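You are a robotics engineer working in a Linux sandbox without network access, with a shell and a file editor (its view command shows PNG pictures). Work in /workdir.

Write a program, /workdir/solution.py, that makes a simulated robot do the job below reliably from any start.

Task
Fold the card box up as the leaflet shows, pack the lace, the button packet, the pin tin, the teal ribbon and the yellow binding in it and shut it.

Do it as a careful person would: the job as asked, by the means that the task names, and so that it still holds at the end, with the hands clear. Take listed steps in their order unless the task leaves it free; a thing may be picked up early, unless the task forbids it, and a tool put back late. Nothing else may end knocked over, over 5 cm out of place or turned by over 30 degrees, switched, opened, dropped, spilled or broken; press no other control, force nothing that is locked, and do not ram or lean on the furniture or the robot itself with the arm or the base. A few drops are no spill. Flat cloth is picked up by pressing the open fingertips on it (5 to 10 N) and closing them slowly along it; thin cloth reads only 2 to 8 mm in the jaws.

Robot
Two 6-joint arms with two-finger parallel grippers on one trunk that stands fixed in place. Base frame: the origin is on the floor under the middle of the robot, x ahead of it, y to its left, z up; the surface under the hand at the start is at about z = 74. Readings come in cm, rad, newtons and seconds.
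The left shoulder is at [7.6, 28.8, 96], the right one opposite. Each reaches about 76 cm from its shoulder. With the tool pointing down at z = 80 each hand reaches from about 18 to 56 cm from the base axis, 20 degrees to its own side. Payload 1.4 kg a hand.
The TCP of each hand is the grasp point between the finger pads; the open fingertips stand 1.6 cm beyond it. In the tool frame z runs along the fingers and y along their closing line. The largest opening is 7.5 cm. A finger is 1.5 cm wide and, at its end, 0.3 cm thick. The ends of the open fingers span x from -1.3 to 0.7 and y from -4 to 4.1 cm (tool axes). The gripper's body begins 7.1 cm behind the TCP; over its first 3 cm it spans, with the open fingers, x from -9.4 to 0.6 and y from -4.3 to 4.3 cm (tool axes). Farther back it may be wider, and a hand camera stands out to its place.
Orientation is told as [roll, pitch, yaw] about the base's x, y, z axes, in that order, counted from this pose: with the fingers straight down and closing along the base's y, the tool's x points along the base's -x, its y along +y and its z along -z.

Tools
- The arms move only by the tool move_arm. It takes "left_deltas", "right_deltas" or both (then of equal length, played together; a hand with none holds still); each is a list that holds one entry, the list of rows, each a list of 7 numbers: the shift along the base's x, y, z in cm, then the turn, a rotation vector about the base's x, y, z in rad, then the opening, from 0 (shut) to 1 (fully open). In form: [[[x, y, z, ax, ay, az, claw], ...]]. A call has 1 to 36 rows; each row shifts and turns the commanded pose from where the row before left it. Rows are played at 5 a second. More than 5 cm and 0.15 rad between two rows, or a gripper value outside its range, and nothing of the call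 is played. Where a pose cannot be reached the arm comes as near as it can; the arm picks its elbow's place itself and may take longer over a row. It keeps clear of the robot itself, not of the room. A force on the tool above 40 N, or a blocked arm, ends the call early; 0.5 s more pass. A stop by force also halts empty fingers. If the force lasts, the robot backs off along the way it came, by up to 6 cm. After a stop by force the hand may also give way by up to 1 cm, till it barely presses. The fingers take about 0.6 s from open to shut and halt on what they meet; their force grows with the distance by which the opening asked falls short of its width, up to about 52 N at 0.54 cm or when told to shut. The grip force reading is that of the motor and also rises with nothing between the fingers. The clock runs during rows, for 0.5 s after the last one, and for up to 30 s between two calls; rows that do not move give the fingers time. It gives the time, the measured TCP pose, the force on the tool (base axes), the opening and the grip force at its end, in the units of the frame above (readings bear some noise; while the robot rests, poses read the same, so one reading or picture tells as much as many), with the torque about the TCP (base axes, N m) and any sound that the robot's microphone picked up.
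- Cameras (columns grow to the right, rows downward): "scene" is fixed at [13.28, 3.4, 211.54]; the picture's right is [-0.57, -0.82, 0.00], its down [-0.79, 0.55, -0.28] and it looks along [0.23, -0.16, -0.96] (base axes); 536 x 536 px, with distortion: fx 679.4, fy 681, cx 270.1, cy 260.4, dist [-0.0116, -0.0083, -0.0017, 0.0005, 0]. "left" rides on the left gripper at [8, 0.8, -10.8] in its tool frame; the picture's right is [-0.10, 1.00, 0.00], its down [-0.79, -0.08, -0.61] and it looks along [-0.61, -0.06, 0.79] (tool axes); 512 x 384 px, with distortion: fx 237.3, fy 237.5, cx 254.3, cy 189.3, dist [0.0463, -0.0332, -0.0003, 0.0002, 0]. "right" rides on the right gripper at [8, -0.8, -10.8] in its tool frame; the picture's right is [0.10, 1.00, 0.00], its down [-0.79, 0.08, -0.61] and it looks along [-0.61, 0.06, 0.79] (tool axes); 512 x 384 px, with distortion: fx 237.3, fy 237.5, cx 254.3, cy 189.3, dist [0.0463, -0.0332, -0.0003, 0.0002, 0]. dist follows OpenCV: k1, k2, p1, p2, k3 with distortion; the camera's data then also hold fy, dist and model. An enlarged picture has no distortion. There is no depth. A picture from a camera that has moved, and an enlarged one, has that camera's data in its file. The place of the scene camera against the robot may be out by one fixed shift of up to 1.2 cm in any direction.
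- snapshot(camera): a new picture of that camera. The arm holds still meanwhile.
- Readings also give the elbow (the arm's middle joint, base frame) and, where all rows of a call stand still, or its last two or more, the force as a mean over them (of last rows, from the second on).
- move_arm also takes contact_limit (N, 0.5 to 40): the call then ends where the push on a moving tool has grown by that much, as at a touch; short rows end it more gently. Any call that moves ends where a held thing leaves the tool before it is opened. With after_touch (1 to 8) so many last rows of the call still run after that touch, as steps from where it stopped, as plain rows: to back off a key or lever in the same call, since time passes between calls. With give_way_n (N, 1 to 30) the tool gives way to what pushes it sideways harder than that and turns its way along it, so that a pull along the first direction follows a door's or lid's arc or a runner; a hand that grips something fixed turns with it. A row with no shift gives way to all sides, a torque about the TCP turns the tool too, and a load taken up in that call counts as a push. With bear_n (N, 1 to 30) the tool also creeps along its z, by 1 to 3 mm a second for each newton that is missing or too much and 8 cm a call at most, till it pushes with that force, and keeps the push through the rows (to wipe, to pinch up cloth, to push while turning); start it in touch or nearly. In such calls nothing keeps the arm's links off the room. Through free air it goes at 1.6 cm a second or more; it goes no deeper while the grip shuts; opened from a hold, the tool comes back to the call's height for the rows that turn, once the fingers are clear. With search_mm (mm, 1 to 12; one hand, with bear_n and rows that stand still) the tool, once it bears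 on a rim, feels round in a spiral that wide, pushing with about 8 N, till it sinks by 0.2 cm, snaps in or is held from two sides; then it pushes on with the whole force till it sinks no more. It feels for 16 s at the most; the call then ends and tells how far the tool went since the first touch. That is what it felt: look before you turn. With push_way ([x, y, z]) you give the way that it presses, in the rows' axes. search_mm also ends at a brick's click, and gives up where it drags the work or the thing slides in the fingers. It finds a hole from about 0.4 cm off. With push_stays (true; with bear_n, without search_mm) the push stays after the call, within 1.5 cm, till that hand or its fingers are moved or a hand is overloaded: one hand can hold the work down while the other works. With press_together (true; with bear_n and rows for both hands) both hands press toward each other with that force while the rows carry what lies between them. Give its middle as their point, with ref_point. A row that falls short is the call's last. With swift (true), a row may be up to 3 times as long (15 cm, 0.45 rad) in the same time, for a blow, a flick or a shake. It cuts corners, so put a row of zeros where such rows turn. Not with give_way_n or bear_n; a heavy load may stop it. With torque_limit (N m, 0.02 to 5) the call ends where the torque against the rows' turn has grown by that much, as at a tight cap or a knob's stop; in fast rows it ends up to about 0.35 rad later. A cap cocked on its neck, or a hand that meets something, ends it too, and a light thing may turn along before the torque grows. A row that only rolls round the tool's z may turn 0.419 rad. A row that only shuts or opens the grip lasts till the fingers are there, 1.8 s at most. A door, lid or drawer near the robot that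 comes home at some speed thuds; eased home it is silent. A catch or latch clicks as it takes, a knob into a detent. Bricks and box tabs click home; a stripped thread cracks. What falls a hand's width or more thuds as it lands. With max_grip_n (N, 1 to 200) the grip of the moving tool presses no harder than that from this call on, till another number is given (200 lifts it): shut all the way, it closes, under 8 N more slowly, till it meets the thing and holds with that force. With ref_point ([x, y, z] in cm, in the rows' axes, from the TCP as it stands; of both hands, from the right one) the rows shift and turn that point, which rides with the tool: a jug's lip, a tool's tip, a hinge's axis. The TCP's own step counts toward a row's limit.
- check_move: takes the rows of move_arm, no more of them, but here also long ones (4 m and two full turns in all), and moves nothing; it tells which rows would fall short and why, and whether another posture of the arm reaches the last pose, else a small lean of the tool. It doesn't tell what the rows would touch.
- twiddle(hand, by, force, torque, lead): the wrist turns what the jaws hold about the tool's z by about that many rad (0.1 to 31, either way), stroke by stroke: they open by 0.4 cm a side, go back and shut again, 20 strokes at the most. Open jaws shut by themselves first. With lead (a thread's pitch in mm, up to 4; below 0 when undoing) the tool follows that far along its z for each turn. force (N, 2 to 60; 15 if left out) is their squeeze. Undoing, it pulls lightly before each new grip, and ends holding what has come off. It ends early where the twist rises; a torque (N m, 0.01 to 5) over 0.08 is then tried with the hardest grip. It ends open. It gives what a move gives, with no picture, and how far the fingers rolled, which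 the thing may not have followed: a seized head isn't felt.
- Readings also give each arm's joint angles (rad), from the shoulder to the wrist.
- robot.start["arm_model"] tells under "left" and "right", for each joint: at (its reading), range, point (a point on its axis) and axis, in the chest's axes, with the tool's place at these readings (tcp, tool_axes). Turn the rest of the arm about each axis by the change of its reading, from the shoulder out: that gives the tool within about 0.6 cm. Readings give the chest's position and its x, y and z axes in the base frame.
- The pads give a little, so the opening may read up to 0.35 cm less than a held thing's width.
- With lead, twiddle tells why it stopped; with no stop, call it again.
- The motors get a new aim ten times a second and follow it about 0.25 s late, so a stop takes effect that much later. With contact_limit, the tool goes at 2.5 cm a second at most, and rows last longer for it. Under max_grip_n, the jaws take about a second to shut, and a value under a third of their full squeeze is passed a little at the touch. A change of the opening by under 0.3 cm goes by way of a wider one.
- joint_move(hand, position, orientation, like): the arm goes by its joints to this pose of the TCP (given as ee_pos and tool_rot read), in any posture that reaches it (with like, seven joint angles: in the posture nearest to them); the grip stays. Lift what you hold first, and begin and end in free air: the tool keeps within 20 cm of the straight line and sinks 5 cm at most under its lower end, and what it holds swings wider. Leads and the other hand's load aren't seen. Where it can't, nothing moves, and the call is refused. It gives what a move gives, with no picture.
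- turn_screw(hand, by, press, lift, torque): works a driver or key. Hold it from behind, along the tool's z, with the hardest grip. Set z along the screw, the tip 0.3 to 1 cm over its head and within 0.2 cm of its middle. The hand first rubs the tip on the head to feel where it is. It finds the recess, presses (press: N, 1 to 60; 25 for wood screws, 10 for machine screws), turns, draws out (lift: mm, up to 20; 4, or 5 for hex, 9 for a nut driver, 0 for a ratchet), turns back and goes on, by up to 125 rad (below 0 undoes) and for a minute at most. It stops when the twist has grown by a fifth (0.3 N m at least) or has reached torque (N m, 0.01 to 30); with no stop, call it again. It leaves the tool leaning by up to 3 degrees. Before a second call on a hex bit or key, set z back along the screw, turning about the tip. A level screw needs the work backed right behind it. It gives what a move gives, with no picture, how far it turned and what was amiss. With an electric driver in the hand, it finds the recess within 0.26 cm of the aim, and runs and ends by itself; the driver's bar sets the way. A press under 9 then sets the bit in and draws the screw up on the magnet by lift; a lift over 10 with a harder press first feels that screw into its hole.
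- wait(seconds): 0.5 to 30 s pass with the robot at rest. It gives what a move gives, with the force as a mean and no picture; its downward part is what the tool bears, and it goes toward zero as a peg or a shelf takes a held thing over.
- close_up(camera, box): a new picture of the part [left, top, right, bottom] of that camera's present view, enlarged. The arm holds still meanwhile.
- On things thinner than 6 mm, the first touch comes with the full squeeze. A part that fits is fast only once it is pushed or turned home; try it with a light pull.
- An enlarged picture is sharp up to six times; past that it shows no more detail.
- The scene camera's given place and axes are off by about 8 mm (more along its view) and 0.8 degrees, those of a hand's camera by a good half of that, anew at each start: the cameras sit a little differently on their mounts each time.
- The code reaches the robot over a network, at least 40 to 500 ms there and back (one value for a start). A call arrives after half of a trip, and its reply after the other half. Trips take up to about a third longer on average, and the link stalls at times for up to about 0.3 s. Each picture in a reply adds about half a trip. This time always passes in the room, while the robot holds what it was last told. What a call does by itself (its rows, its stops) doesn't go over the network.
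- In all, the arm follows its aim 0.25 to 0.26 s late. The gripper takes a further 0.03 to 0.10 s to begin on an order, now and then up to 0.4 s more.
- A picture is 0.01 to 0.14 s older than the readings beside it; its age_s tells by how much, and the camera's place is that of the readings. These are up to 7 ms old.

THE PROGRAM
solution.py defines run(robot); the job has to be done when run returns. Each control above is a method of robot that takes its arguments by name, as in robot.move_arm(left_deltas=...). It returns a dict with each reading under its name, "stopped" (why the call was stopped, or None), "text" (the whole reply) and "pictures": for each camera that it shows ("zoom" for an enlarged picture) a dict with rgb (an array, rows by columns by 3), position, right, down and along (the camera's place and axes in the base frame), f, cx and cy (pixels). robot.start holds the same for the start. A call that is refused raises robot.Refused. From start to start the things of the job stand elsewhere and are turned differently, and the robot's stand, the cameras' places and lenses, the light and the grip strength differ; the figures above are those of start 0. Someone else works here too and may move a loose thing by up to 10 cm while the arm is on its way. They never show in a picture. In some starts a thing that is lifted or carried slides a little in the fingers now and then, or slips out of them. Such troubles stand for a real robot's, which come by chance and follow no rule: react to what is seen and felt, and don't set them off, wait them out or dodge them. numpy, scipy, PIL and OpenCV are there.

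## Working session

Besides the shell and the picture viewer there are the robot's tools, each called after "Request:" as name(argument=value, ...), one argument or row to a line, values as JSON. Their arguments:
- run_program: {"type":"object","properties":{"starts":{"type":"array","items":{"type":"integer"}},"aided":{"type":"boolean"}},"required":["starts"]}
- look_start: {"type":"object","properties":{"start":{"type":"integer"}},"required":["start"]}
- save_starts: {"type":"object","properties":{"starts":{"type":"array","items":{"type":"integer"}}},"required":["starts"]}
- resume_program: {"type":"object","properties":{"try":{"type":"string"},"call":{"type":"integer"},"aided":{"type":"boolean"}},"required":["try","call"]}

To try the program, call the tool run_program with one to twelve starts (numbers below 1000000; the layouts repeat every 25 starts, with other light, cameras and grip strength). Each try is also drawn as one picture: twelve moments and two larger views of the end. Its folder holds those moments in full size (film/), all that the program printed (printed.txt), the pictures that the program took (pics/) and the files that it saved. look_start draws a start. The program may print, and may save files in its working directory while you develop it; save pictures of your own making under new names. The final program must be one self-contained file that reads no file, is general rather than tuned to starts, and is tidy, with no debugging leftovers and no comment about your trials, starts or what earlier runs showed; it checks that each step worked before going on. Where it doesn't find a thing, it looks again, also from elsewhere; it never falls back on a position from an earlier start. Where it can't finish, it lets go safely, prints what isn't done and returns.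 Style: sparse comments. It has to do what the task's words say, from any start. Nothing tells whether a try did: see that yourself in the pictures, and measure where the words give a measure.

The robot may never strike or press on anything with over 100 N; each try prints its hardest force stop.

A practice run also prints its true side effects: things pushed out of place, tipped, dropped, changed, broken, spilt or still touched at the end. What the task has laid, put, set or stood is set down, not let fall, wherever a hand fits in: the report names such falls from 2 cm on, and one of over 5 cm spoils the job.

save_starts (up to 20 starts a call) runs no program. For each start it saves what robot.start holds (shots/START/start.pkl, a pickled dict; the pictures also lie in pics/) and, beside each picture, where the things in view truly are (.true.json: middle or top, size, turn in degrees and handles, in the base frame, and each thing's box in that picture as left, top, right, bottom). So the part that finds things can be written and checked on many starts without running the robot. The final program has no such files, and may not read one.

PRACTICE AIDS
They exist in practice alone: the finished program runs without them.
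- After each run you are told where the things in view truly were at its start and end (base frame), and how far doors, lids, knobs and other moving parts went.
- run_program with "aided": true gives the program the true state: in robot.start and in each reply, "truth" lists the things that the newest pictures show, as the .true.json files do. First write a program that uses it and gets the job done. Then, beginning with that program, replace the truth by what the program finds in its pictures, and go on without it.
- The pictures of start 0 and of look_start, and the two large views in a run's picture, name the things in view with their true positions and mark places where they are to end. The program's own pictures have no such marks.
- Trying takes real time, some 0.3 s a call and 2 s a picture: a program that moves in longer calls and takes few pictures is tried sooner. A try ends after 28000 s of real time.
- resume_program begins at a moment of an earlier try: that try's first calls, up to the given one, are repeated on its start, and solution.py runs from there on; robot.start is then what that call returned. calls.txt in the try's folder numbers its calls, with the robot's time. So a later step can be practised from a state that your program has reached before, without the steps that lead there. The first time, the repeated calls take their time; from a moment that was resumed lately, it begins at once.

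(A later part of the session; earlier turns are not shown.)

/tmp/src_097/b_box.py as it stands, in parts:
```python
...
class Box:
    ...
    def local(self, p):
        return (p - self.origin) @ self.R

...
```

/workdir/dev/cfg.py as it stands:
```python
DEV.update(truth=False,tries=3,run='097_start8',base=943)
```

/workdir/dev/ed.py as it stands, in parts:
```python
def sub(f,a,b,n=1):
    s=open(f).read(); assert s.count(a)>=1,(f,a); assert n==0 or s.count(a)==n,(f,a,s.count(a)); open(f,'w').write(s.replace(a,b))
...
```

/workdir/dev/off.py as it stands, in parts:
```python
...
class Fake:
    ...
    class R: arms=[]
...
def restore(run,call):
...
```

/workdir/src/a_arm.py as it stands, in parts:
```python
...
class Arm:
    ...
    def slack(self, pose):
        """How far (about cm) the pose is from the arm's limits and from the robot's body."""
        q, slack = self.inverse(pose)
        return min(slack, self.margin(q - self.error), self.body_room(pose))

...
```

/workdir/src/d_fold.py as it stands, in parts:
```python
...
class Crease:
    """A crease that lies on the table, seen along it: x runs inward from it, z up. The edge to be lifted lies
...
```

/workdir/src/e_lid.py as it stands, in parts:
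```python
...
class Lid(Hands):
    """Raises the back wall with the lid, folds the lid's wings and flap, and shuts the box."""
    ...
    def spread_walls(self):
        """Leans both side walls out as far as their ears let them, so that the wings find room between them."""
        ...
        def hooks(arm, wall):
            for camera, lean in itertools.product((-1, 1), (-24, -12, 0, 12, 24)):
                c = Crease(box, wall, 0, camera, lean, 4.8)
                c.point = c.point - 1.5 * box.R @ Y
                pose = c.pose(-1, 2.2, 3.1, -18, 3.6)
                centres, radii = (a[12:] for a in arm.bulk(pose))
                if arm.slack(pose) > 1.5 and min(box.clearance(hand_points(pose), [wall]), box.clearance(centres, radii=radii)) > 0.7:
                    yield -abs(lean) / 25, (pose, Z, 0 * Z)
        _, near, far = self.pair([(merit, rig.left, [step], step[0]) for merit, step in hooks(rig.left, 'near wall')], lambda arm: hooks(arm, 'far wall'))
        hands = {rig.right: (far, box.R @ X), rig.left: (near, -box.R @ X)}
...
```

```bash
cd /workdir && cat src/a_arm.py
```

```text
import collections
import contextlib
import copy
import itertools
import re

import cv2
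import numpy as np
from scipy.spatial.transform import Rotation

X, Y, Z = np.eye(3)
DOWN = np.diag([-1.0, 1.0, -1.0])
OPEN = 7.5
JOINT_STIFFNESS = np.array([8000.0, 8000, 8000, 1000, 1000, 1000])  # N cm per rad
rad, deg, norm = np.radians, np.degrees, np.linalg.norm


class Trouble(Exception):
    pass


def vec(*a):
    return np.array(a, float)


def unit(v):
    return np.asarray(v, float) / norm(v)


def sin(a):
    return np.sin(rad(a))


def cos(a):
    return np.cos(rad(a))


def wrap(a, period=360):
    return (a + period / 2) % period - period / 2


def rot(v):
    return cv2.Rodrigues(np.asarray(v, float))[0]


def turn(axis, angle):
    return rot(np.asarray(axis, float) * rad(angle))


def rotvec(R):
    return Rotation.from_matrix(R).as_rotvec()


def heading(a):
    return cos(a) * X + sin(a) * Y


def bearing(v):
    return deg(np.arctan2(v[1], v[0]))


def attitude(camera, toward=0.0, lean=0.0):
    """Fingers down, the camera on the side `camera`, the wrist then leaned over to the side `toward`."""
    return turn(np.cross(Z, heading(toward)), lean) @ turn(Z, camera - 180) @ DOWN


class Pose:
    """TCP place, tool axes and the opening in cm."""

    def __init__(self, p, R, w=0.0):
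        self.p, self.R, self.w = np.asarray(p, float), R, w

    @classmethod
    def placing(cls, point, at, R, w=0.0):
        return cls(at - R @ point, R, w)

    def at(self, point):
        return self.p + np.asarray(point, float) @ self.R.T

    def shifted(self, d):
        return Pose(self.p + d, self.R, self.w)

    def opened(self, w):
        return Pose(self.p, self.R, w)

    def toward(self, other, t):
        return Pose(self.p + t * (other.p - self.p), rot(t * rotvec(other.R @ self.R.T)) @ self.R,
                    self.w + t * (other.w - self.w))


def finger_points(w, depths=(0.0, 1.5, 3.0)):
    """Corners of both fingers' cross sections at these distances from their ends, in the tool frame."""
    return np.array([(x, s * (w / 2 + y), 1.6 - d) for d in depths for s in (-1, 1)
                     for x in (0.6, -0.5 - d) for y in (0, 0.3 + 0.34 * d)])


def finger_section(R, height, w=0.0):
    """The fingers' level cross section this high above their ends, as offsets from the TCP."""
    low, high = finger_points(w, [0]) @ R.T, finger_points(w, [1]) @ R.T
    return low + (high - low) * ((1.6 * R[2, 2] + height - low[:, 2]) / (high - low)[:, 2])[:, None]


def hand_bulk(pose):
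    """Spheres round the hand: centres and radii."""
    y = pose.w / 2
    half = [(0, y, 0.5, 1), (-1.6, y, -3.1, 1.2), (-3.9, y, -3.7, 1), (-5, 2.4, -10.1, 1.7), (-8.3, 2.4, -7.3, 1.7), (-1.1, 2.6, -7.9, 1.7)]
    balls = np.array(half + [(x, -y, z, r) for x, y, z, r in half] +
                     [(-4.6, 0, -8, 3), (-8, 0, -10.2, 1.6), (-4.8, 0, -15, 2.7), (0.4, 0, -11.6, 1.6), (4, 0, -12, 1), (8.1, 0, -11.9, 1.8)])
    return pose.at(balls[:, :3]), balls[:, 3]


class Arm:
    def __init__(self, name, start):
        self.name, self.sign = name, 1.0 if name == 'right' else -1.0
        model, chest = start['arm_model'][name], np.array(start['chest position'])
        self.live = [0, 1, 3, 4, 5, 6]
        self.home, self.limits = np.array(model['at'])[self.live], np.array(model['range'])[self.live]
        self.points = np.array(model['point'])[self.live] + chest
        self.axes = np.array([unit(model['axis'][i]) for i in self.live])
        self.tcp = np.array(model['tcp']) + chest
        self.tool = Rotation.from_matrix(np.array(model['tool_axes']).T).as_matrix()
        tcp, _, pts, _ = self.forward(np.zeros(6))
        self.foot = vec(*pts[0, :2], pts[1, 2])
        self.offset, self.upper = pts[1, 0] - pts[0, 0], pts[2, 2] - pts[1, 2]
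        fore = pts[3] - pts[2]
        self.fore, self.crank = norm(fore[::2]), np.arctan2(-fore[0], fore[2])
        self.wrist = pts[4, 2] - pts[3, 2]
        self.hand = vec(tcp[0] - pts[5, 0], 0, abs(tcp[1] - pts[0, 1]))
        self.error = np.zeros(6)  # true joint angles less their readings
        self.holding = self.adrift = False
        self.read(start)
        self.sent = self.reading

    def read(self, reply):
        R = Rotation.from_euler('xyz', reply[self.name + '_tool_rot']).as_matrix() @ DOWN
        self.reading = Pose(reply[self.name + '_ee_pos'], R, reply[self.name + '_gripper_width'])
        self.q = self.inverse(self.reading)[0]
        self.width = self.reading.w

    def forward(self, q):
        R, t, pts, axes = np.eye(3), np.zeros(3), [], []
        for p, a, d in zip(self.points, self.axes, q - self.home):
            pts.append(R @ p + t)
            axes.append(R @ a)
            S = rot(a * d)
            t, R = t + R @ (p - S @ p), R @ S
        return R @ self.tcp + t, R @ self.tool, np.array(pts), np.array(axes)

    def inverse(self, pose):
        """Joint angles for a pose, and how far (about cm) it is from the arm's limits."""
        z = pose.R[:, 2]
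        w = pose.p - pose.R @ self.hand - self.foot
        azimuth = np.arctan2(w[1], w[0])
        out = vec(np.cos(azimuth), np.sin(azimuth), 0)
        pitch = np.arctan2(z @ out, z[2]) % (2 * np.pi)
        r, up = w @ out - self.offset - self.wrist * np.sin(pitch), w[2] - self.wrist * np.cos(pitch)
        d, a, b = np.hypot(r, up), self.upper, self.fore
        bend = np.arccos(np.clip((d * d - a * a - b * b) / (2 * a * b), -1, 1))
        q2, q3 = np.arctan2(r, up) - np.arctan2(b * np.sin(bend), a + b * np.cos(bend)), bend + self.crank
        x0 = np.cos(pitch) * out - np.sin(pitch) * Z
        swing = np.arccos(np.clip(self.sign * (z[1] * out[0] - z[0] * out[1]), -1, 1))
        roll = self.sign * np.arctan2(-x0 @ pose.R[:, 1], x0 @ pose.R[:, 0])
        q = vec(self.sign * azimuth, q2, q3, pitch - q2 - q3, swing, roll)
        return q, min(a + b - d, self.margin(q))

    def margin(self, q):
        return 20 * np.minimum(q - self.limits[:, 0], self.limits[:, 1] - q).min()

    def body_room(self, pose):
        centres, radii = hand_bulk(pose)
        plate = norm(np.maximum(0, centres[:, ::2] - (15, 85)), axis=1)
        shoulder = np.hypot(norm(centres[:, :2] - self.foot[:2], axis=1) - 7.5, np.maximum(0, centres[:, 2] - 103))
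        return 0.7 + (np.minimum(plate, shoulder) - radii).min()

    def slack(self, pose):
        """How far (about cm) the pose is from the arm's limits and from the robot's body."""
        q, slack = self.inverse(pose)
        return min(slack, self.margin(q - self.error), self.body_room(pose))

    def ease(self, step):
        """The slack of a step (pose, point, force), and of the order for it."""
        slack = self.slack(step[0])
        if slack > 0 and np.any(step[2]):
            order = self.pushing(*step)
            return min(slack, 0.5 + self.inverse(order)[1], self.body_room(order))
        return slack

    def posed(self, q, w):
        return Pose(*self.forward(q)[:2], w)

    @property
    def pose(self):
        return self.posed(self.q + self.error, self.width)

    def give(self, pose, force, point):
        """How far the soft joints yield while this point of the tool exerts the force."""
        _, _, pts, axes = self.forward(self.inverse(pose)[0])
        return np.cross(axes, pose.at(point) - pts) @ force / JOINT_STIFFNESS

    def lag(self):
        return self.inverse(self.sent)[0] - self.q

    def felt(self, point):
        """The force that this point of the tool exerts, judged by the joints' lag."""
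        p, R, pts, axes = self.forward(self.q)
        root = np.sqrt(JOINT_STIFFNESS)
        return np.linalg.lstsq(np.cross(axes, p + R @ point - pts) / root[:, None], self.lag() * root, rcond=None)[0]

    def order(self, pose, give=0.0):
        """The command that brings the hand to the pose; one too far ahead would count as a blocked arm."""
        q = self.inverse(pose)[0] - self.error
        if np.any(give):
            here, ahead = self.posed(q, 0), self.posed(q + give, 0)
            q = q + give / max(1, np.abs(give).max() / 0.3, norm(ahead.p - here.p) / 10.3,
                               norm(rotvec(ahead.R @ here.R.T)) / 0.37)
        return self.posed(q, pose.w)

    def step_to(self, order):
        row = [*(order.p - self.sent.p), *rotvec(order.R @ self.sent.R.T), np.clip(order.w / OPEN, 0, 1)]
        self.sent = order
        return [float(a) for a in row]

    def pushing(self, pose, point, force):
        """The order that makes this point of the tool exert the force at the pose."""
        return self.order(pose, self.give(pose, force, point))

    def bulk(self, pose):
        """Spheres round the hand, wrist and forearm."""
        _, _, pts, axes = self.forward(self.inverse(pose)[0])
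        centres, radii = hand_bulk(pose)
        out = axes[4] * np.sign(axes[4] @ (pts[4] - pts[3]))
        wrist = [pts[4] + 2.8 * out, pts[4], 0.7 * (pts[4] - 4 * out) + 0.3 * pts[3]]
        return np.vstack([centres, wrist, np.linspace(pts[3], pts[2], 5)]), np.r_[radii, 3.6, 2.7, 3.7, 5.2, 3.9, 3.5, 4.2, 6]

    def shapes(self, eye):
        """Point sets whose hulls cover the arm in a picture taken from the eye."""
        pose, joints = self.pose, self.forward(self.q)[2]
        centres, radii = self.bulk(pose)
        ball = np.array([unit(p) for p in itertools.product((-1, 0, 1), repeat=3) if any(p)])
        fingers = pose.at(np.vstack([finger_points(pose.w + 0.2, (-0.2, 3, 6.8)), finger_points(pose.w - 0.3, (0, 8.7))]))
        shapes = [fingers[side * (fingers - pose.p) @ pose.R[:, 1] > -0.2] for side in (-1, 1)]
        shapes.append(pose.at(list(itertools.product((-9.6, 0.8), (-4.6, 4.6), (-6.9, -12)))))
        if norm(eye - centres[17]) > 5:
            links = ((centres[17], 2, centres[15], 2), (pose.at((-4.6, 0, -10)), 5, joints[4], 6), (joints[4], 6, joints[3], 6),
                     (joints[3], 5.5, joints[2], 6.5), (joints[2], 6.5, joints[1], 6.5), (joints[1], 7.5, self.foot - 10 * Z, 7.5))
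            shapes += [np.vstack([a + r * ball, b + s * ball]) for a, r, b, s in links]
        return shapes

    def sweep(self, steps):
        """The bulk at each step (pose, point, force), both where the hand is and where it is told to be."""
        bulks = [self.bulk(p) for pose, point, force in steps for p in (pose, self.order(pose), self.pushing(pose, point, force))]
        return np.vstack([b[0] for b in bulks]), np.concatenate([b[1] for b in bulks])


def gap(a, b):
    return (norm(a[0][:, None] - b[0], axis=2) - a[1][:, None] - b[1]).min()


class Rig:
    def __init__(self, robot):
        self.robot, self.reply, self.safe, self.clicks = robot, robot.start, 83.0, 0
        self.left, self.right = self.arms = Arm('left', robot.start), Arm('right', robot.start)

    def other(self, arm):
        return self.left if arm is self.right else self.right

    def note(self, reply):
        self.clicks += sum(line.count('click') for line in reply['text'].splitlines() if line.startswith('heard'))
        if 'left_ee_pos' in reply:
            self.reply = reply
            for arm in self.arms:
                arm.read(reply)
        return reply

    def play(self, paths, step=2.0, swing=0.12, hold=0, snap=False, **options):
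        """Plays straight lines through each arm's orders; False if the robot stopped or fell short."""
        rows, last = [], [arm.sent for arm in paths]
        for goals in zip(*paths.values()):
            n = max(1, *(int(np.ceil(max(norm(b.p - a.p) / step, norm(rotvec(b.R @ a.R.T)) / swing))) for a, b in zip(last, goals)))
            rows += [[a.opened(b.w if snap else a.w).toward(b, (k + 1) / n) for a, b in zip(last, goals)] for k in range(n)]
            last = goals
        rows += [last] * hold
        for i in range(0, len(rows), 36):
            deltas = {arm.name + '_deltas': [[arm.step_to(row[k]) for row in rows[i:i + 36]]] for k, arm in enumerate(paths)}
            reply = self.note(self.robot.move_arm(**deltas, **options))
            if reply['stopped']:
                for arm in self.arms:
                    arm.sent, arm.adrift = arm.reading.opened(arm.sent.w), True
                return False
            if short := re.search(r'as far as the arm can: row (\d+)', reply['text']):
                for arm, order in zip(paths, rows[i + int(short[1]) - 1]):
                    arm.sent, arm.adrift = order, True
                return False
        return True

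    def find_aim(self, arm):
        """A call that ended early leaves the robot's aim unknown; in free air, a move to where the hand stands sets it."""
        if arm.adrift and not arm.holding:
            here, read = arm.reading.opened(arm.sent.w), {key: list(map(float, self.reply[arm.name + '_' + key])) for key in ('ee_pos', 'tool_rot', 'joint angles')}
            log('adrift', arm.name, arm.sent.p - here.p, deg(arm.lag()))
            try:
                self.note(self.robot.joint_move(hand=arm.name, position=read['ee_pos'], orientation=read['tool_rot'], like=read['joint angles']))
            except self.robot.Refused as e:
                log('refused', e)
            arm.sent, arm.adrift = here, False

    def send(self, arm, orders, **options):
        return self.play({arm: orders}, **options)

    def go(self, arm, *poses, **options):
        return self.send(arm, [arm.order(p) for p in poses], **options)

    def route(self, arm, goal, height, margin=1.5):
        """Poses that lead to the goal at the height or above and round the other arm, or None."""
        def above(pose):
            for lean in (0, 8, 16, 24, 0):
                high = Pose(pose.p, turn(np.cross(Z, heading(bearing(arm.foot - pose.p))), lean) @ pose.R, pose.w)
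                high = high.shifted(Z * max(0, height - high.at(finger_points(pose.w))[:, 2].min()))
                if high.p[2] < pose.p[2] + 2 or arm.slack(high) > 1:
                    break
            return high

        def leg(a, b):
            return [above(arm.posed(q, goal.w)) for q in np.linspace(a, b, int(np.abs(b - a).max() / 0.15) + 2)[1:]]
        other = self.other(arm)
        taken = other.bulk(other.pose), other.bulk(other.sent)
        here = arm.pose.opened(arm.sent.w)

        def room(pose):
            bulk = arm.bulk(pose)
            return min(gap(bulk, taken[0]), gap(bulk, taken[1]), arm.slack(pose) + 1)
        need = min(margin, room(here) - 0.2, room(goal) - 0.2)
        qa, qb = arm.inverse(above(here))[0], arm.inverse(above(goal))[0]
        random = np.random.default_rng(0)
        for spread in np.linspace(0, 1, 120):
            via = qa + (qb - qa) * (0.5 + random.choice((-0.5, 0.5), 6) * (spread > 0) * random.random(6) ** 0.5)
            via += spread * random.normal((-0.2, 0, 0, 0, 0, 0), (0.3, 0.3, 0.3, 0.3, 0.2, 0.5))
            way = leg(qa, via) + leg(via, qb)
            if all(room(pose) > need for pose in way[:-1]):
                return [above(here), *way, goal]

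    def travel(self, arm, goal, height, room=5.0):
        """Brings the hand to the goal; the other arm makes way unless it holds something."""
        other = self.other(arm)
        if not other.holding and gap(arm.bulk(goal), other.bulk(other.pose)) < room:
            self.park(other)
        for attempt in range(3):
            if arm.adrift:
                self.let_up(arm, 1)
            way = self.route(arm, goal, height, 2.5 + attempt) or self.route(arm, goal, height, 1.2)
            if (way is None or attempt) and not other.holding:
                self.park(other)
                way = self.route(arm, goal, height, 2.5)
            if way and self.go(arm, *way, step=4.5, swing=0.14, snap=True):
                return
        raise Trouble('the %s hand cannot get where it is needed' % arm.name)

    def park(self, arm):
        goal = Pose(vec(27, -34 * arm.sign, max(94, self.safe + 2)), attitude(180 + 10 * arm.sign), arm.sent.w)
        if way := self.route(arm, goal, self.safe, 2.5) or self.route(arm, goal, self.safe, 1.0):
            self.go(arm, *way, step=4.5, swing=0.14)

    def squeeze(self, arm, force):
        self.send(arm, [arm.sent.opened(0)], max_grip_n=force)
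        self.send(arm, [arm.sent], hold=1)

    def settle(self, arm, pose, rounds=2):
        """Takes up the joints' friction, so that the hand truly stands at the pose."""
        for _ in range(rounds):
            if norm(arm.pose.p - pose.p) < 0.15:
                break
            self.send(arm, [arm.order(pose, 0.8 * arm.lag())])

    def descend(self, arm, pose, heights):
        """Comes down over the pose, making up for what the hand trails sideways; gives the pose to aim at from there on."""
        aim = pose
        for height in heights:
            self.go(arm, aim.shifted(height * Z), step=2.5, snap=True)
            aim = aim.shifted(0.8 * (pose.p - arm.pose.p) * (1, 1, 0))
        return aim

    def touch(self, arm, pose, point, depth=1.8):
        """Lowers the hand until it bears lightly on what lies under the point; gives the pose there."""
        self.go(arm, pose.shifted(0.5 * Z), step=1.0)
        for down in np.arange(0.3, depth, 0.45):
            before = arm.pose.at(point)[2]
            self.go(arm, pose.shifted(-down * Z), step=0.4)
            if before - arm.pose.at(point)[2] < 0.15:
                break
        return arm.pose.opened(pose.w)

    def bear(self, arm, pose, point, force, **options):
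        return self.send(arm, [arm.pushing(pose, point, force)], step=0.8, swing=0.05, **options)

    def let_up(self, arm, by=3.0):
        if arm.adrift:
            by = max(by, min(5, self.safe - arm.pose.p[2]))
        here, arm.holding = arm.pose.opened(arm.sent.w), False
        self.go(arm, here.shifted(0.5 * Z), here.shifted(by * Z), step=2.0, swing=0.08)
        self.find_aim(arm)

    def follow(self, arm, steps, gain=0.5, limit=25):
        """Leads the hand through (pose, point, expected force), making up for what it falls behind.
        False if it is stopped, or has to push harder than the limit."""
        extra = np.zeros(6)
        for pose, point, force in steps:
            give = arm.give(pose, force, point)
            if not self.send(arm, [arm.order(pose, give + extra)], step=1.0, swing=0.06):
                return False
            trace(arm, point)
            if norm(arm.felt(point)) > limit:
                return False
            extra += gain * (arm.lag() - give - extra)
        return True
```

```bash
cd /workdir && cat src/c_work.py src/b_box.py; cat dev/off.py dev/sum.sh dev/step.sh dev/mk.sh
```

```text
LID_FLAPS = ('near wing', 'far wing', 'flap')
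LOCKED = {'front': 90, 'inner': 180, 'near wall': 89, 'far wall': 89, 'near front ear': 90, 'far front ear': 90}


def lowest(R, y=0.0):
    """The corner of a fingertip that comes lowest."""
    return vec(0.55 * np.clip(-R[2, 0] / 0.1, -1, 1), y, 1.6)


def hand_points(pose):
    body = list(itertools.product(np.linspace(-9.4, 0.6, 6), (-4.3, -2, 0, 2, 4.3), [-7]))
    return pose.at(np.vstack([finger_points(pose.w, np.arange(0, 8, 0.7)), body]))


class Workplace:
    """What is known of the box, the items and the table, and the ways to look at them."""

    def __init__(self, robot):
        self.rig = Rig(robot)
        self.eyes = Eyes(self.rig)
        self.box, self.items, self.edge, self.views = Box((44, -6), 0), {}, 33.0, []
        self.tabs = self.retries = self.shuts = 0

    def vantage(self, arm, taken, variant):
        """A pose whose camera overlooks the box, and that hides little of it from the scene camera."""
        box, options = self.box, []
        corners, eye = box.corners()[::2], vec(*self.eyes.overview['position'])
        rays = (eye - corners) / norm(eye - corners, axis=1)[:, None]
        target = box.at(0, 10, 4) if arm is self.rig.left and box.angle['lid'] < 60 else box.at(0, 0, 2)
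        for side, steep, distance in itertools.product(-arm.sign * np.arange(60, 166, 15), (36, 44, 52, 60), (40, 46, 53)):
            R = attitude(side, side, 62 - steep)
            pose = Pose.placing(vec(8, 0, -10.8), target + distance * (cos(steep) * heading(side) + sin(steep) * Z), R, OPEN * (self.tabs >= 2))
            slack = arm.slack(pose)
            if slack > 2 and box.clearance(hand_points(pose)) > 5:
                centres, radii = bulk = arm.bulk(pose)
                blocked = (norm(np.cross(centres[:, None] - corners, rays), axis=2) < radii[:, None] + 1).any(0).mean()
                crowding = max(0, pose.p[0] - 41) / 4 + max(0, arm.sign * (pose.p[1] - target[1]) + 14) / 10
                options.append((min(slack, 5) / 5 + min(gap(bulk, taken) if taken else 8, 8) - 8 * blocked - crowding - distance / 20 - abs(steep - 52) / 25, pose))
        if not options:
            raise Trouble('the box is out of reach')
        return sorted(options, key=lambda o: -o[0])[min(6 * variant, len(options) - 1)][1]

    def pictures(self, variant=0):
        """Takes the hands out of the way, and gives the views of all three cameras."""
        rig, box = self.rig, self.box
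        rig.safe = max(TABLE + 8, box.corners()[:, 2].max() + 2.5)
        poses = {rig.right: self.vantage(rig.right, None, variant)}
        poses[rig.left] = self.vantage(rig.left, rig.right.bulk(poses[rig.right]), variant)
        for arm in sorted(poses, key=lambda arm: -gap(arm.bulk(poses[arm]), rig.other(arm).bulk(rig.other(arm).pose))):
            rig.travel(arm, poses[arm], rig.safe, 3)
        around = np.vstack([box.corners(), box.changed({'lid': -box.angle['lid'], 'front': -box.angle['front']}).corners()])
        self.views = [self.eyes.zoom(around), self.eyes.view('left'), self.eyes.view('right')]
        return self.views

    def look(self, expected=None, loose=()):
        """Finds the box anew; `expected` are the angles that the last step should have left, `loose` other panels it may have moved."""
        known, loose, before = dict(LOCKED if self.tabs >= 2 else {}), [*(expected or {}), *loose], self.box
        if 'lid' not in loose and abs(before.angle['lid']) < 20:
            known['lid'] = 1.0 * (before.angle['back'] > 20)
        self.box = Box(before.origin, before.yaw, {**before.angle, **(expected or {}), **known})
        for variant in range(3):
            views = self.pictures(variant)
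            box = fit_box(views, self.box, loose, [*known, *(name for name in LID_FLAPS if name not in loose)])
            for angle in (self.box.angle, {**before.angle, **known}):
                if misfit(views, box) > 0.1:
                    views[0] = self.eyes.view('scene')
                    guess = search(views, Box(before.origin, before.yaw, angle), before.yaw + np.arange(-45, 46, 5))
                    anew = fit_box(views, guess, [n for n, a in angle.items() if a > 20 or n in loose], known)
                    box = anew if misfit(views, anew) < 0.75 * misfit(views, box) else box
            box = looked(self, views, box, loose)
            if misfit(views, box) <= 0.1:
                break
        self.box = box
        self.rig.safe = max(TABLE + 8, box.corners()[:, 2].max() + 2.5)

    def find_blank(self, lost=False):
        """Finds the flat blank and calibrates the cameras on it."""
        eyes = self.eyes
        for variant in range(3):
            if variant or lost:
                self.box = search([eyes.view(name) for name in eyes.mounts], Box(self.box.origin, 0), range(-180, 180, 4))
            views = self.pictures(variant)
            eyes.places.append(search(views[:1], self.box, self.box.yaw + np.arange(-12, 13, 2)))
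            sighted = [eyes.sight(view, eyes.places[-1]) for view in views]
            log('sighted', sighted)
            if sum(sighted) >= 2:
                return self.review()
        raise Trouble('the flat blank is not found')

    def review(self):
        self.eyes.adjust()
        self.box = self.eyes.places[-1]
        for view in self.views:
            view.pose = self.eyes.camera(*view.source)
        self.edge = find_table_edge(self.views)

    def bearings(self):
        """Where the scene camera sees the flat blank's corners, in its own axes."""
        view = self.eyes.view('scene')
        box = search([view], self.box, self.box.yaw + np.arange(-30, 31, 3))
        if fit := view.outline_fit(box):
            return ((box.corners() - fit[0].p) @ fit[0].R) @ view.pose.R.T * (1, 1, 0)

    def calibrate(self, arm, stances):
        """Looks at the blank from close by in several postures, and touches it in some; False if it was moved meanwhile."""
        rig, eyes = self.rig, self.eyes
        sightings, touches, before = len(eyes.sightings), len(eyes.touches), self.bearings()
        for x, y, camera, toward, lean, touch in stances:
            spot = vec(x, y, TABLE + THICK)
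            home = bearing(arm.foot - spot)
            R = attitude(home + arm.sign * camera, home + arm.sign * toward, lean)
            pose = Pose.placing(lowest(R), spot, R)
            over = pose.shifted((5 if touch else 8) * Z)
            if min(arm.slack(pose), arm.slack(over)) > 1.5:
                rig.travel(arm, over, TABLE + 5)
                ok = eyes.sight(eyes.view(arm.name), eyes.places[-1])
                if ok and touch and eyes.places[-1].clearance(spot + heading(np.arange(0, 360, 90)[:, None]), above=0) < 0.2:
                    at = rig.touch(arm, pose, lowest(R), 2.3)
                    log('   touch %.2f' % (at.at(lowest(R))[2] - 74.3), arm.felt(lowest(R)))
                    eyes.touches.append((arm, arm.q, lowest(R)))
                log('  cal', arm.name, ok, deg(arm.error), eyes.mounts[arm.name][:3])
        rig.travel(arm, self.vantage(arm, None, 0), rig.safe, 3)
        after = self.bearings()
        log('  stirred', None if before is None or after is None else norm(after - before, axis=1).max())
        if before is not None and after is not None and norm(after - before, axis=1).max() > 1.2:
            del eyes.sightings[sightings:], eyes.touches[touches:]
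            eyes.adjust()
            self.find_blank(True)
            return False
        self.review()
        return True

    def find(self, views, name, near=True):
        tray = (np.abs(self.box.local(PLAN)[..., :2]) < (7.5, 6.5)).all(2) & (self.tabs >= 2)
        return find_item(views, name, near & within((self.edge + 1.5, -63), (82, 63)), near & tray)

    def find_items(self, names):
        """Finds these items anew, if need be by looking from other places."""
        rig, views = self.rig, [self.eyes.view('scene'), *self.views[1:]]
        for arm, x, y in ((None, 0, 0), (rig.left, 42, 46), (rig.right, 42, -46), (rig.left, 44, 18), (rig.right, 44, -18)):
            if arm:
                home = bearing(arm.foot - (x, y, 0))
                rig.travel(arm, Pose(vec(x, y, max(100, rig.safe + 3)), attitude(home, home, 32), 0), rig.safe)
                views = [self.eyes.view('scene'), self.eyes.view(arm.name)]
            views = [view.past(self.box) for view in views]
            found = {name: item for name in names if (item := self.find(views, name))}
            self.items.update(found)
            names = [name for name in names if name not in found]
            if not names:
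                break
        for name in names:
            self.items.pop(name, None)


TABLE, THICK = 74.0, 0.3


def mirrored(half):
    return half + [(-u, v) for u, v in half[::-1]]


def blank():
    """name: parent, a point on the crease, the way out from it, outline; (u, v) in cm from the base's middle."""
    panels = {
        'base': (None, (0, 0), (1, 0), mirrored([(9.15, -8.15), (9.15, 8.15)])),
        'front': ('base', (0, -8.15), (0, -1), mirrored([(9.2, -12.96), (9.2, -8.15)])),
        'top': ('front', (0, -12.96), (0, -1), mirrored([(8.8, -13.63), (8.8, -12.96)])),
        'inner': ('top', (0, -13.63), (0, -1), mirrored([(3.3, -18.15), (3.55, -18.45), (6.55, -18.45),
                                                         (6.8, -18.15), (8.6, -18.15), (8.8, -13.63)])),
        'back': ('base', (0, 8.15), (0, 1), mirrored([(9.15, 8.15), (9.15, 12.96)])),
        'lid': ('back', (0, 12.96), (0, 1), mirrored([(8.7, 12.96), (8.7, 28.25)])),
        'flap': ('lid', (0, 28.25), (0, 1), mirrored([(8.1, 28.25), (7.05, 32.2)])),
    }
    for name, s in (('near', -1), ('far', 1)):
        def side(points):
            return [(s * u, v) for u, v in points[::s]]
        wall = name + ' wall'
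        panels[wall] = ('base', (9.15 * s, 0), (s, 0), side([(9.15, -7.85), (13.95, -7.85), (13.95, 7.85), (9.15, 7.85)]))
        panels[name + ' front ear'] = (wall, (9.35 * s, -7.83), (0, -1), side(
            [(9.35, -13.75), (12.75, -13.75), (13.75, -11.75), (13.75, -7.83), (9.35, -7.83)]))
        panels[name + ' back ear'] = (wall, (9.35 * s, 7.83), (0, 1), side(
            [(9.35, 7.83), (13.75, 7.83), (13.75, 11.3), (12.75, 13.3), (9.35, 13.3)]))
        panels[name + ' wing'] = ('lid', (8.7 * s, 20.6), (s, 0), side(
            [(8.7, 13.6), (9.4, 13.7), (10.2, 14.2), (11.2, 15.3), (12.0, 16.6), (12.65, 18.0), (12.65, 26.0), (8.7, 27.5)]))
    return panels


PANELS = blank()
OUTLINES = [np.c_[panel[3], np.zeros(len(panel[3]))] for panel in PANELS.values()]
SLABS = [np.vstack([outline - Z * THICK / 2, outline + Z * THICK / 2]) for outline in OUTLINES]
BOUNDS = np.array([(outline.min(0), outline.max(0)) for outline in OUTLINES])


def cut_edges(step=0.5):
    """Points along the blank's cut edges: panel number, place, outward normal, and whether open table lies beside it."""
    found, polygons = [], [outline[:, :2].astype('f4') for outline in OUTLINES]
    for k, outline in enumerate(OUTLINES):
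        for a, b in zip(outline, np.roll(outline, -1, 0)):
            normal = np.sign(cv2.contourArea(polygons[k], True)) * unit(np.cross(b - a, Z))
            n = int(norm(b - a) / step) + 1
            for p in a + (np.arange(n)[:, None] + 0.5) / n * (b - a):
                clear = [all(cv2.pointPolygonTest(other, tuple(p[:2] + d * normal[:2]), False) < 0 for other in polygons) for d in (0.1, 0.3, 0.6, 1)]
                if clear[0]:
                    found.append((k, p, normal, all(clear)))
    return map(np.array, zip(*found))


EDGE_PANEL, EDGE_POINT, EDGE_NORMAL, EDGE_OPEN = cut_edges()


class Box:
    """Where the base lies, and each panel's angle to its parent; the inner wall's is counted from the front wall."""

    def __init__(self, origin, yaw, angle=None, level=TABLE):
        self.origin, self.yaw = vec(*origin[:2], level), yaw
        self.angle = dict(angle or dict.fromkeys(PANELS, 0.0))

    def changed(self, steps):
        """A copy with these amounts added to x, y, z, yaw or the panels' angles."""
        return Box(self.origin + (steps.get('x', 0), steps.get('y', 0), 0), self.yaw + steps.get('yaw', 0),
                   {name: a + steps.get(name, 0) for name, a in self.angle.items()}, self.origin[2] + steps.get('z', 0))

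    @property
    def R(self):
        return turn(Z, self.yaw)

    def at(self, u, v, z=0.0):
        return self.origin + self.R @ (u, v, z)

    def local(self, p):
        return (p - self.origin) @ self.R

    def frames(self):
        """For each panel, R and t that take the flat blank's (u, v, height over the card's middle) to where it is."""
        frames = {'base': (self.R, self.origin + Z * THICK / 2)}
        angle = dict(self.angle, top=min(82, self.angle['inner']), inner=max(0, self.angle['inner'] - 82))
        for name, (parent, hinge, out, _) in PANELS.items():
            if parent:
                (R, t), hinge = frames[parent], vec(*hinge, 0)
                S = R @ turn((out[1], -out[0], 0), angle[name])
                frames[name] = S, t + (R - S) @ hinge
        return frames

    def corners(self):
        return np.vstack([outline @ R.T + t for outline, (R, t) in zip(OUTLINES, self.frames().values())])

    def crease(self, name):
        """A point on the panel's crease, the way the unfolded panel points, and the way it first moves."""
        parent, hinge, out, _ = PANELS[name]
        R, t = self.frames()[parent]
        return R @ (*hinge, 0) + t, R @ (*out, 0), R @ Z

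    def clearance(self, points, skip=(), above=1.0, radii=0.0):
        """How far these points, or spheres round them, stay from the panels that reach up this high."""
        least = 99.0
        for (name, (R, t)), outline, bounds in zip(self.frames().items(), OUTLINES, BOUNDS):
            if name not in skip and (outline @ R[2] + t[2]).max() > TABLE + above:
                p = (points - t) @ R
                least = min(least, (norm(p - np.clip(p, *bounds), axis=-1) - radii).min())
        return least
import glob,pickle,time
for f in sorted(glob.glob('/workdir/src/*.py')): exec(open(f).read())
def log(*a): print(*a)
class Fake:
    def __init__(s,n=14): s.start=pickle.load(open('/workdir/shots/%d/start.pkl'%n,'rb'))
def offline(run=None,base=0,n=14):
    rig=Rig(Fake(n)); box=None
    if run:
        S=pickle.load(open(glob.glob('/workdir/runs/%s*/state%d.pkl'%(run,base))[0],'rb'))
        box=Box([0,0,74],0); vars(box).update(S['true'])
    return rig,box
import json,os
_sums={}
def load_views(d,rec):
    if d not in _sums:
        _sums[d]={}
        for p in glob.glob(d+'/pics/*.png'):
            rgb=cv2.imread(p)[...,::-1]; _sums[d][int(rgb[::7,::7].sum())]=p
    out=[]
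    class R: arms=[]
    for v in rec['views']:
        p=_sums[d][v['sum']]; rgb=cv2.imread(p)[...,::-1].copy()
        view=View(dict(v['source'][1],rgb=rgb),Pose(**v['pose']),R)
        view.free=np.unpackbits(v['free'])[:view.free.size].reshape(view.free.shape).astype('f4')
        view.balance(v['colour']); view.source=v['source']; view.path=p; out.append(view)
    return out
def mkbox(v):
    b=Box([0,0,74],0); vars(b).update(copy.deepcopy(v)); return b
def draw(view,box,colour=(255,255,0),img=None):
    img=np.clip(view.rgb*(0.6+0.4*view.free[...,None]),0,255).astype('u1')[...,::-1].copy() if img is None else img
    for o,(R,t) in zip(OUTLINES,box.frames().values()):
        cv2.polylines(img,[np.round(view.project(o@R.T+t)*16).astype('i4')],True,colour,1,cv2.LINE_AA,4)
    return img
def restore(run,call):
    d=glob.glob('/workdir/runs/%s*'%run)[0]; S=pickle.load(open('%s/state%d.pkl'%(d,call),'rb'))
    robot=Fake(int(d.split('start')[-1])%25 if int(d.split('start')[-1])%25<20 else 0); robot.start.update(S['reply']); robot.start['arm_model']=S['model']
    place=Workplace(robot); rig=place.rig
    for a,(s,e) in zip(rig.arms,S['arms']): a.sent=Pose(**s); a.error=e
    vars(place.box).update(S['box']); place.items={k:Item(k,*v) for k,v in S['items'].items()}
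    place.edge,place.tabs,place.eyes.mounts,place.eyes.colour=S['edge'],S['tabs'],S['mounts'],S['colour']
    rig.safe=max(TABLE+8,place.box.corners()[:,2].max()+2.5)
    return place
#!/bin/bash
# compact view of a run: marks, notes, troubles
for d in /workdir/runs/$1*; do echo "#### $(basename $d)"; grep '^==\|NOTE\|TROUBLE\|GIVEN\|DONE\|adrift\|refused\|not seen\|lost' $d/log.txt | sed 's/ | call / @/; s/ cpu[0-9]*//; s/out of reach, approached as far as the arm can//' | cut -c1-${2:-125} | awk '/^== (found|cleared|slid)/{printf "%s; ", $2; next} {print}'; done
#!/bin/bash
# dev/step.sh RUNGLOB 'mark' [width]: the lines that lead to each such mark
for d in /workdir/runs/$1*; do echo "#### $(basename $d)"; awk -v m="== $2" '{buf=buf $0 "\n"} /^==/{ if (index($0,m)==1) printf "%s", buf; buf=""}' $d/log.txt | sed 's/ cpu[0-9]*//; s/\[ */[/g; s/  */ /g' | cut -c1-${3:-150}; done
#!/bin/bash
cd /workdir; cat src/[a-y]_*.py src/z_dev.py "$@" > solution.py; python3 -m py_compile solution.py
```

```bash
cd /workdir && cat dev/ed.py && python3 - <<'E'
import sys; sys.path.insert(0,'dev'); from ed import *
sub(L,"""for camera, lean in itertools.product((-1, 1), (-24, -12, 0, 12, 24)):
                c = Crease(box, wall, 0, camera, lean, 4.8)
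                c.point = c.point - 1.5 * box.R @ Y
                pose = c.pose(-1, 2.2, 3.1, -18, 3.6)""","""for v, camera, lean, roll in itertools.product((-1.5, 0), (-1, 1), (-24, -12, 0, 12, 24), (0, -9, -18)):
                c = Crease(box, wall, 0, camera, lean, 4.8)
                c.point = c.point + v * box.R @ Y
                pose = c.pose(-1, 2.0, 3.1, roll, 3.6)""")
sub(L,"yield -abs(lean) / 25, (pose, Z, 0 * Z)\n        _, near","yield -abs(lean) / 25 - roll / 30, (pose, Z, 0 * Z)\n        _, near")
E
cat > /tmp/t.py <<'E'
import sys; sys.path.insert(0,'/workdir/dev')
from off import *
import re as _re
for run,call in (('102_start8',1008),('097_start14',808)):
    place=restore(run,call); lid=Lid(place)
    class Stop(Exception): pass
    def trav(arm,goal,*a): 
        print(arm.name,place.box.local(goal.p),goal.R[:,2]@place.box.R,goal.R[:,0]@place.box.R,arm.slack(goal))
        if arm is place.rig.left: raise Stop
    place.rig.travel=trav; place.rig.go=lambda *a,**k:True
    try: lid.spread_walls()
    except Stop: pass
    except Trouble as t: print(t)
E
python3 /tmp/t.py; ls runs | tail -20
```

```text
def sub(f,a,b,n=1):
    s=open(f).read(); assert s.count(a)>=1,(f,a); assert n==0 or s.count(a)==n,(f,a,s.count(a)); open(f,'w').write(s.replace(a,b))
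def span(f,a,b,new):
    s=open(f).read(); assert s.count(a)==1,(a,s.count(a)); i=s.index(a); j=s.index(b,i+1) if b else len(s); open(f,'w').write(s[:i]+new+s[j:])
A,B,C,W,D,L,P,G,Z=['/workdir/src/'+n for n in 'a_arm.py b_box.py c_see.py c_work.py d_fold.py e_lid.py f_pack.py g_job.py z_dev.py'.split()]
pair left  hold [ 8.95 -1.5   4.85] [ 0.  0. -1.] room 3.7 merit 3.8
right [ 8.95 -1.5   8.85] [ 0.  0. -1.] [-0.  1.  0.] 6.58897678400411
left [-10.52   0.81   8.04] [ 0.28 -0.21 -0.94] [ 0.16  0.97 -0.17] 7.877290517361212
pair left  hold [ 8.96 -1.48  4.93] [-0.02  0.21 -0.98] room 4.7 merit 3.6
right [ 8.87 -2.31  8.84] [ 0.02  0.21 -0.98] [0.1  0.97 0.21] 6.152825588235733
left [-10.52   0.81   8.04] [ 0.28 -0.21 -0.94] [ 0.16  0.97 -0.17] 8.288865945815417
090_start1
091_start12
092_start12
093_start12
094_start13
095_start13
096_start6
097_start10
097_start11
097_start14
097_start15
097_start16
097_start17
097_start18
097_start19
097_start8
097_start9
098_start11
099_start16
102_start8
```

```bash
cd /workdir && echo "DEV.update(truth=False,tries=3,run='102_start8',base=1008,until='shut',times=1)" > dev/cfg.py && dev/mk.sh dev/cfg.py && tail -5 runs/102_start8/log.txt; grep -n '^==' runs/102_start8/log.txt
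```

```text
   seen lace [1.74 0.56] -1
low r tip [-5.97 -2.72  3.98] F [  9.9    2.29 -33.95] w7.45 lag0.21 4.7 (40.6 -9.1 13) nW90 fW91 nF90 fF90? nB88 fB90? F89 I179 B25 L15? nw84? fw84? fl54
   look15 mis 0.02 off [-1.38  0.35] -0.3 L-14 fw+7
== pack lace | call 1193 t1966 cpu27 (40.6 -9.1 13) nW90 fW91? nF90 fF90? nB88? fB90? F89 I179 B25? L15 nw84 fw84 fl54
GIVEN UP pack lace does not succeed
2:== resumed | call 948 t1600 cpu1 (39.9 -10.1 12) nW89 fW91? nF90 fF90? nB88? fB90? F90 I179 B32? nw84 fw84 fl55
9:== pack teal ribbon | call 978 t1638 cpu3 (39.9 -10.1 12) nW89 fW91? nF90 fF90? nB88? fB90? F90 I179 B32? nw84 fw84 fl55
16:== pack yellow binding | call 1008 t1679 cpu5 (39.9 -10.1 12) nW89 fW91? nF90 fF90? nB88? fB90? F90 I179 B32? nw84 fw84 fl55
21:== shut lid | call 1022 t1713 cpu9 (40.0 -10.5 12) nW89 fW91? nF90 fF90? nB88? fB90? F90 I179 B91? L17 nw84 fw84 fl54
24:== move box | call 1037 t1741 cpu9 (40.2 -10.0 11) nW89 fW91? nF90 fF90? nB88? fB90? F90 I179 B41? L16 nw84 fw84 fl54
33:== fold_flap flap | call 1059 t1779 cpu12 (40.5 -10.0 12) nW89 fW91? nF90 fF90? nB88? fB90? F90 I179 B41? L16 nw84 fw84 fl47
39:== fold_flap flap | call 1077 t1817 cpu14 (40.6 -10.2 12) nW89 fW91? nF90 fF90? nB88? fB90? F90 I179 B24? L16 nw84 fw84 fl54
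43:== pack lace | call 1090 t1833 cpu16 (40.7 -10.5 13) nW89 fW91? nF90 fF90? nB88? fB90? F90 I179 B24? L15 nw84 fw84 fl54
47:== pack lace | call 1104 t1850 cpu17 (41.1 -10.3 14) nW90 fW91? nF90 fF90? nB88? fB90? F89 I179 B25? L15 nw84 fw84 fl54
51:== pack lace | call 1118 t1867 cpu19 (41.2 -10.2 14) nW90 fW91? nF90 fF90? nB88? fB90? F89 I179 B25? L15 nw84 fw84 fl54
55:== pack lace | call 1133 t1885 cpu21 (41.4 -10.0 15) nW90 fW91? nF90 fF90? nB88? fB90? F89 I179 B25? L15 nw84 fw84 fl54
59:== pack lace | call 1148 t1903 cpu22 (41.6 -9.9 16) nW90 fW91? nF90 fF90? nB88? fB90? F89 I179 B25? L15 nw84 fw84 fl54
63:== pack lace | call 1163 t1920 cpu24 (41.8 -9.8 18) nW90 fW91? nF90 fF90? nB88? fB90? F89 I179 B25? L15 nw84 fw84 fl54
66:== move box | call 1179 t1949 cpu25 (40.3 -9.4 11) nW90 fW91? nF90 fF90? nB88? fB90? F89 I179 B25? L15 nw84 fw84 fl54
70:== pack lace | call 1193 t1966 cpu27 (40.6 -9.1 13) nW90 fW91? nF90 fF90? nB88? fB90? F89 I179 B25? L15 nw84 fw84 fl54
```

Request:
resume_program(
  try="102_start8",
  call=1008,
  aided=true,
)

```text
start 8: the program ran to its end; ended at 1725 s after 21 calls; force stops 0; side effects: none; picture: runs/103_start8/film.png
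truly, at the start (base frame, cm): card box middle [51.1, 7.8, 74.1], turned 7.0 degrees; lace middle [51.8, 53.5, 74.9], turned -110.0 degrees; card box inside top [51.1, 8.0, 74.3], turned 7.0 degrees; button packet middle [64.3, 50.9, 74.9], turned -59.0 degrees; pin tin middle [44.9, -18.5, 74.9], turned 89.0 degrees; teal ribbon middle [62.5, -16.9, 74.9], turned -15.0 degrees; yellow binding middle [56.0, -24.5, 74.9], turned 96.0 degrees; card box left lid wing middle [38.0, 27.3, 74.1], turned to 0.0 degrees (shut 90.0, open 0.0); card box lid flap middle [47.3, 37.8, 74.1], turned to 0.0 degrees (shut 90.0, open 0.0); card box lid middle [48.5, 28.3, 74.1], turned to 0.0 degrees (shut 90.0, open 0.0); card box left back ear middle [38.4, 16.8, 74.1], turned to 0.0 degrees (shut 90.0, open 0.0)
truly, at the end (base frame, cm): card box middle [40.0, -10.5, 74.1], turned 11.0 degrees; lace middle [36.3, -14.3, 75.2], turned -168.0 degrees; card box inside top [39.9, -10.4, 74.3], turned 11.0 degrees; button packet middle [39.4, -6.8, 75.2], turned -78.0 degrees; pin tin middle [44.8, -12.4, 75.2], turned 16.0 degrees; teal ribbon middle [34.1, -8.5, 75.2], turned -15.0 degrees; yellow binding middle [44.6, -6.2, 75.2], turned 102.0 degrees; card box lid flap middle [36.2, 7.9, 92.3], turned to 54.3 degrees (shut 90.0, open 0.0); card box lid middle [36.8, 4.8, 84.0], turned to 16.7 degrees (shut 90.0, open 0.0); card box wall top middle [41.5, -18.2, 79.0], turned to 78.6 degrees (shut 90.0, open 0.0); card box left lid wing middle [28.4, 1.7, 85.2], turned to 84.0 degrees (shut 90.0, open 0.0); card box left front ear middle [35.4, -19.5, 76.6], turned to 89.6 degrees (shut 90.0, open 0.0); card box right lid wing middle [45.8, 5.2, 85.2], turned to 83.9 degrees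 (shut 90.0, open 0.0); card box front wall middle [41.6, -18.5, 76.6], turned to 89.5 degrees (shut 90.0, open 0.0); card box inner wall middle [41.4, -17.9, 76.7], turned to 100.4 degrees (shut 90.0, open 0.0); card box left side middle [30.9, -12.4, 76.6], turned to 88.7 degrees (shut 90.0, open 0.0)
truly, parts that move: card box left lid wing turns from 90 (shut) to 0 (open) degrees: 0 at the start, 0 to 84 on the way, 84 at the end; card box lid flap turns from 90 (shut) to 0 (open) degrees: 0 at the start, 0 to 54.8 on the way, 54.3 at the end; card box lid turns from 90 (shut) to 0 (open) degrees: 0 at the start, -0.9 to 41.2 on the way, 16.7 at the end; card box left back ear turns from 90 (shut) to 0 (open) degrees: 0 at the start, 0 to 90.1 on the way, 87.8 at the end; card box right lid wing turns from 90 (shut) to 0 (open) degrees: 84.3 at the start, 83.9 to 84.3 on the way, 83.9 at the end; card box wall top turns from 90 (shut) to 0 (open) degrees: 78.9 at the start, 78.6 to 78.9 on the way, 78.6 at the end; card box front wall turns from 90 (shut) to 0 (open) degrees: 89.5 at the start, 89.5 to 89.5 on the way, 89.5 at the end; card box inner wall turns from 90 (shut) to 0 (open) degrees: 100.1 at the start, 100.1 to 100.4 on the way, 100.4 at the end
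Not done: dev halt
```

```bash
cd /workdir && cat runs/103_start8/log.txt | cut -c1-220
```

```text
   look1 mis 0.04 off [-1.52  0.9 ] 0.8 
== resumed | call 1013 t1682 cpu1 (39.9 -10.1 12) nW89 fW91? nF90 fF90? nB88? fB90? F90 I179 B32 nw84 fw84 fl55
shut -1 -10 1 20
pair left  hold [ 8.95 -1.5   4.85] [ 0.  0. -1.] room 3.7 merit 3.8
pushed l tip [-1.31  4.54  9.65] F [ 0.06 -6.91 -8.  ] w7.20 lag0.08 2.8 (40.1 -10.6 12) nW89? fW91? B91 L41 nw84 fw84? fl55?
TROUBLE the lid meets something
   look2 mis 0.03 off [-1.57  0.8 ] 1.0 L-10
== shut lid | call 1029 t1725 cpu7 (40.0 -10.5 11) nW89 fW91? nF90 fF90? nB88? fB90? F90 I179 B91? L17 nw84 fw84 fl54
GIVEN UP dev halt
```

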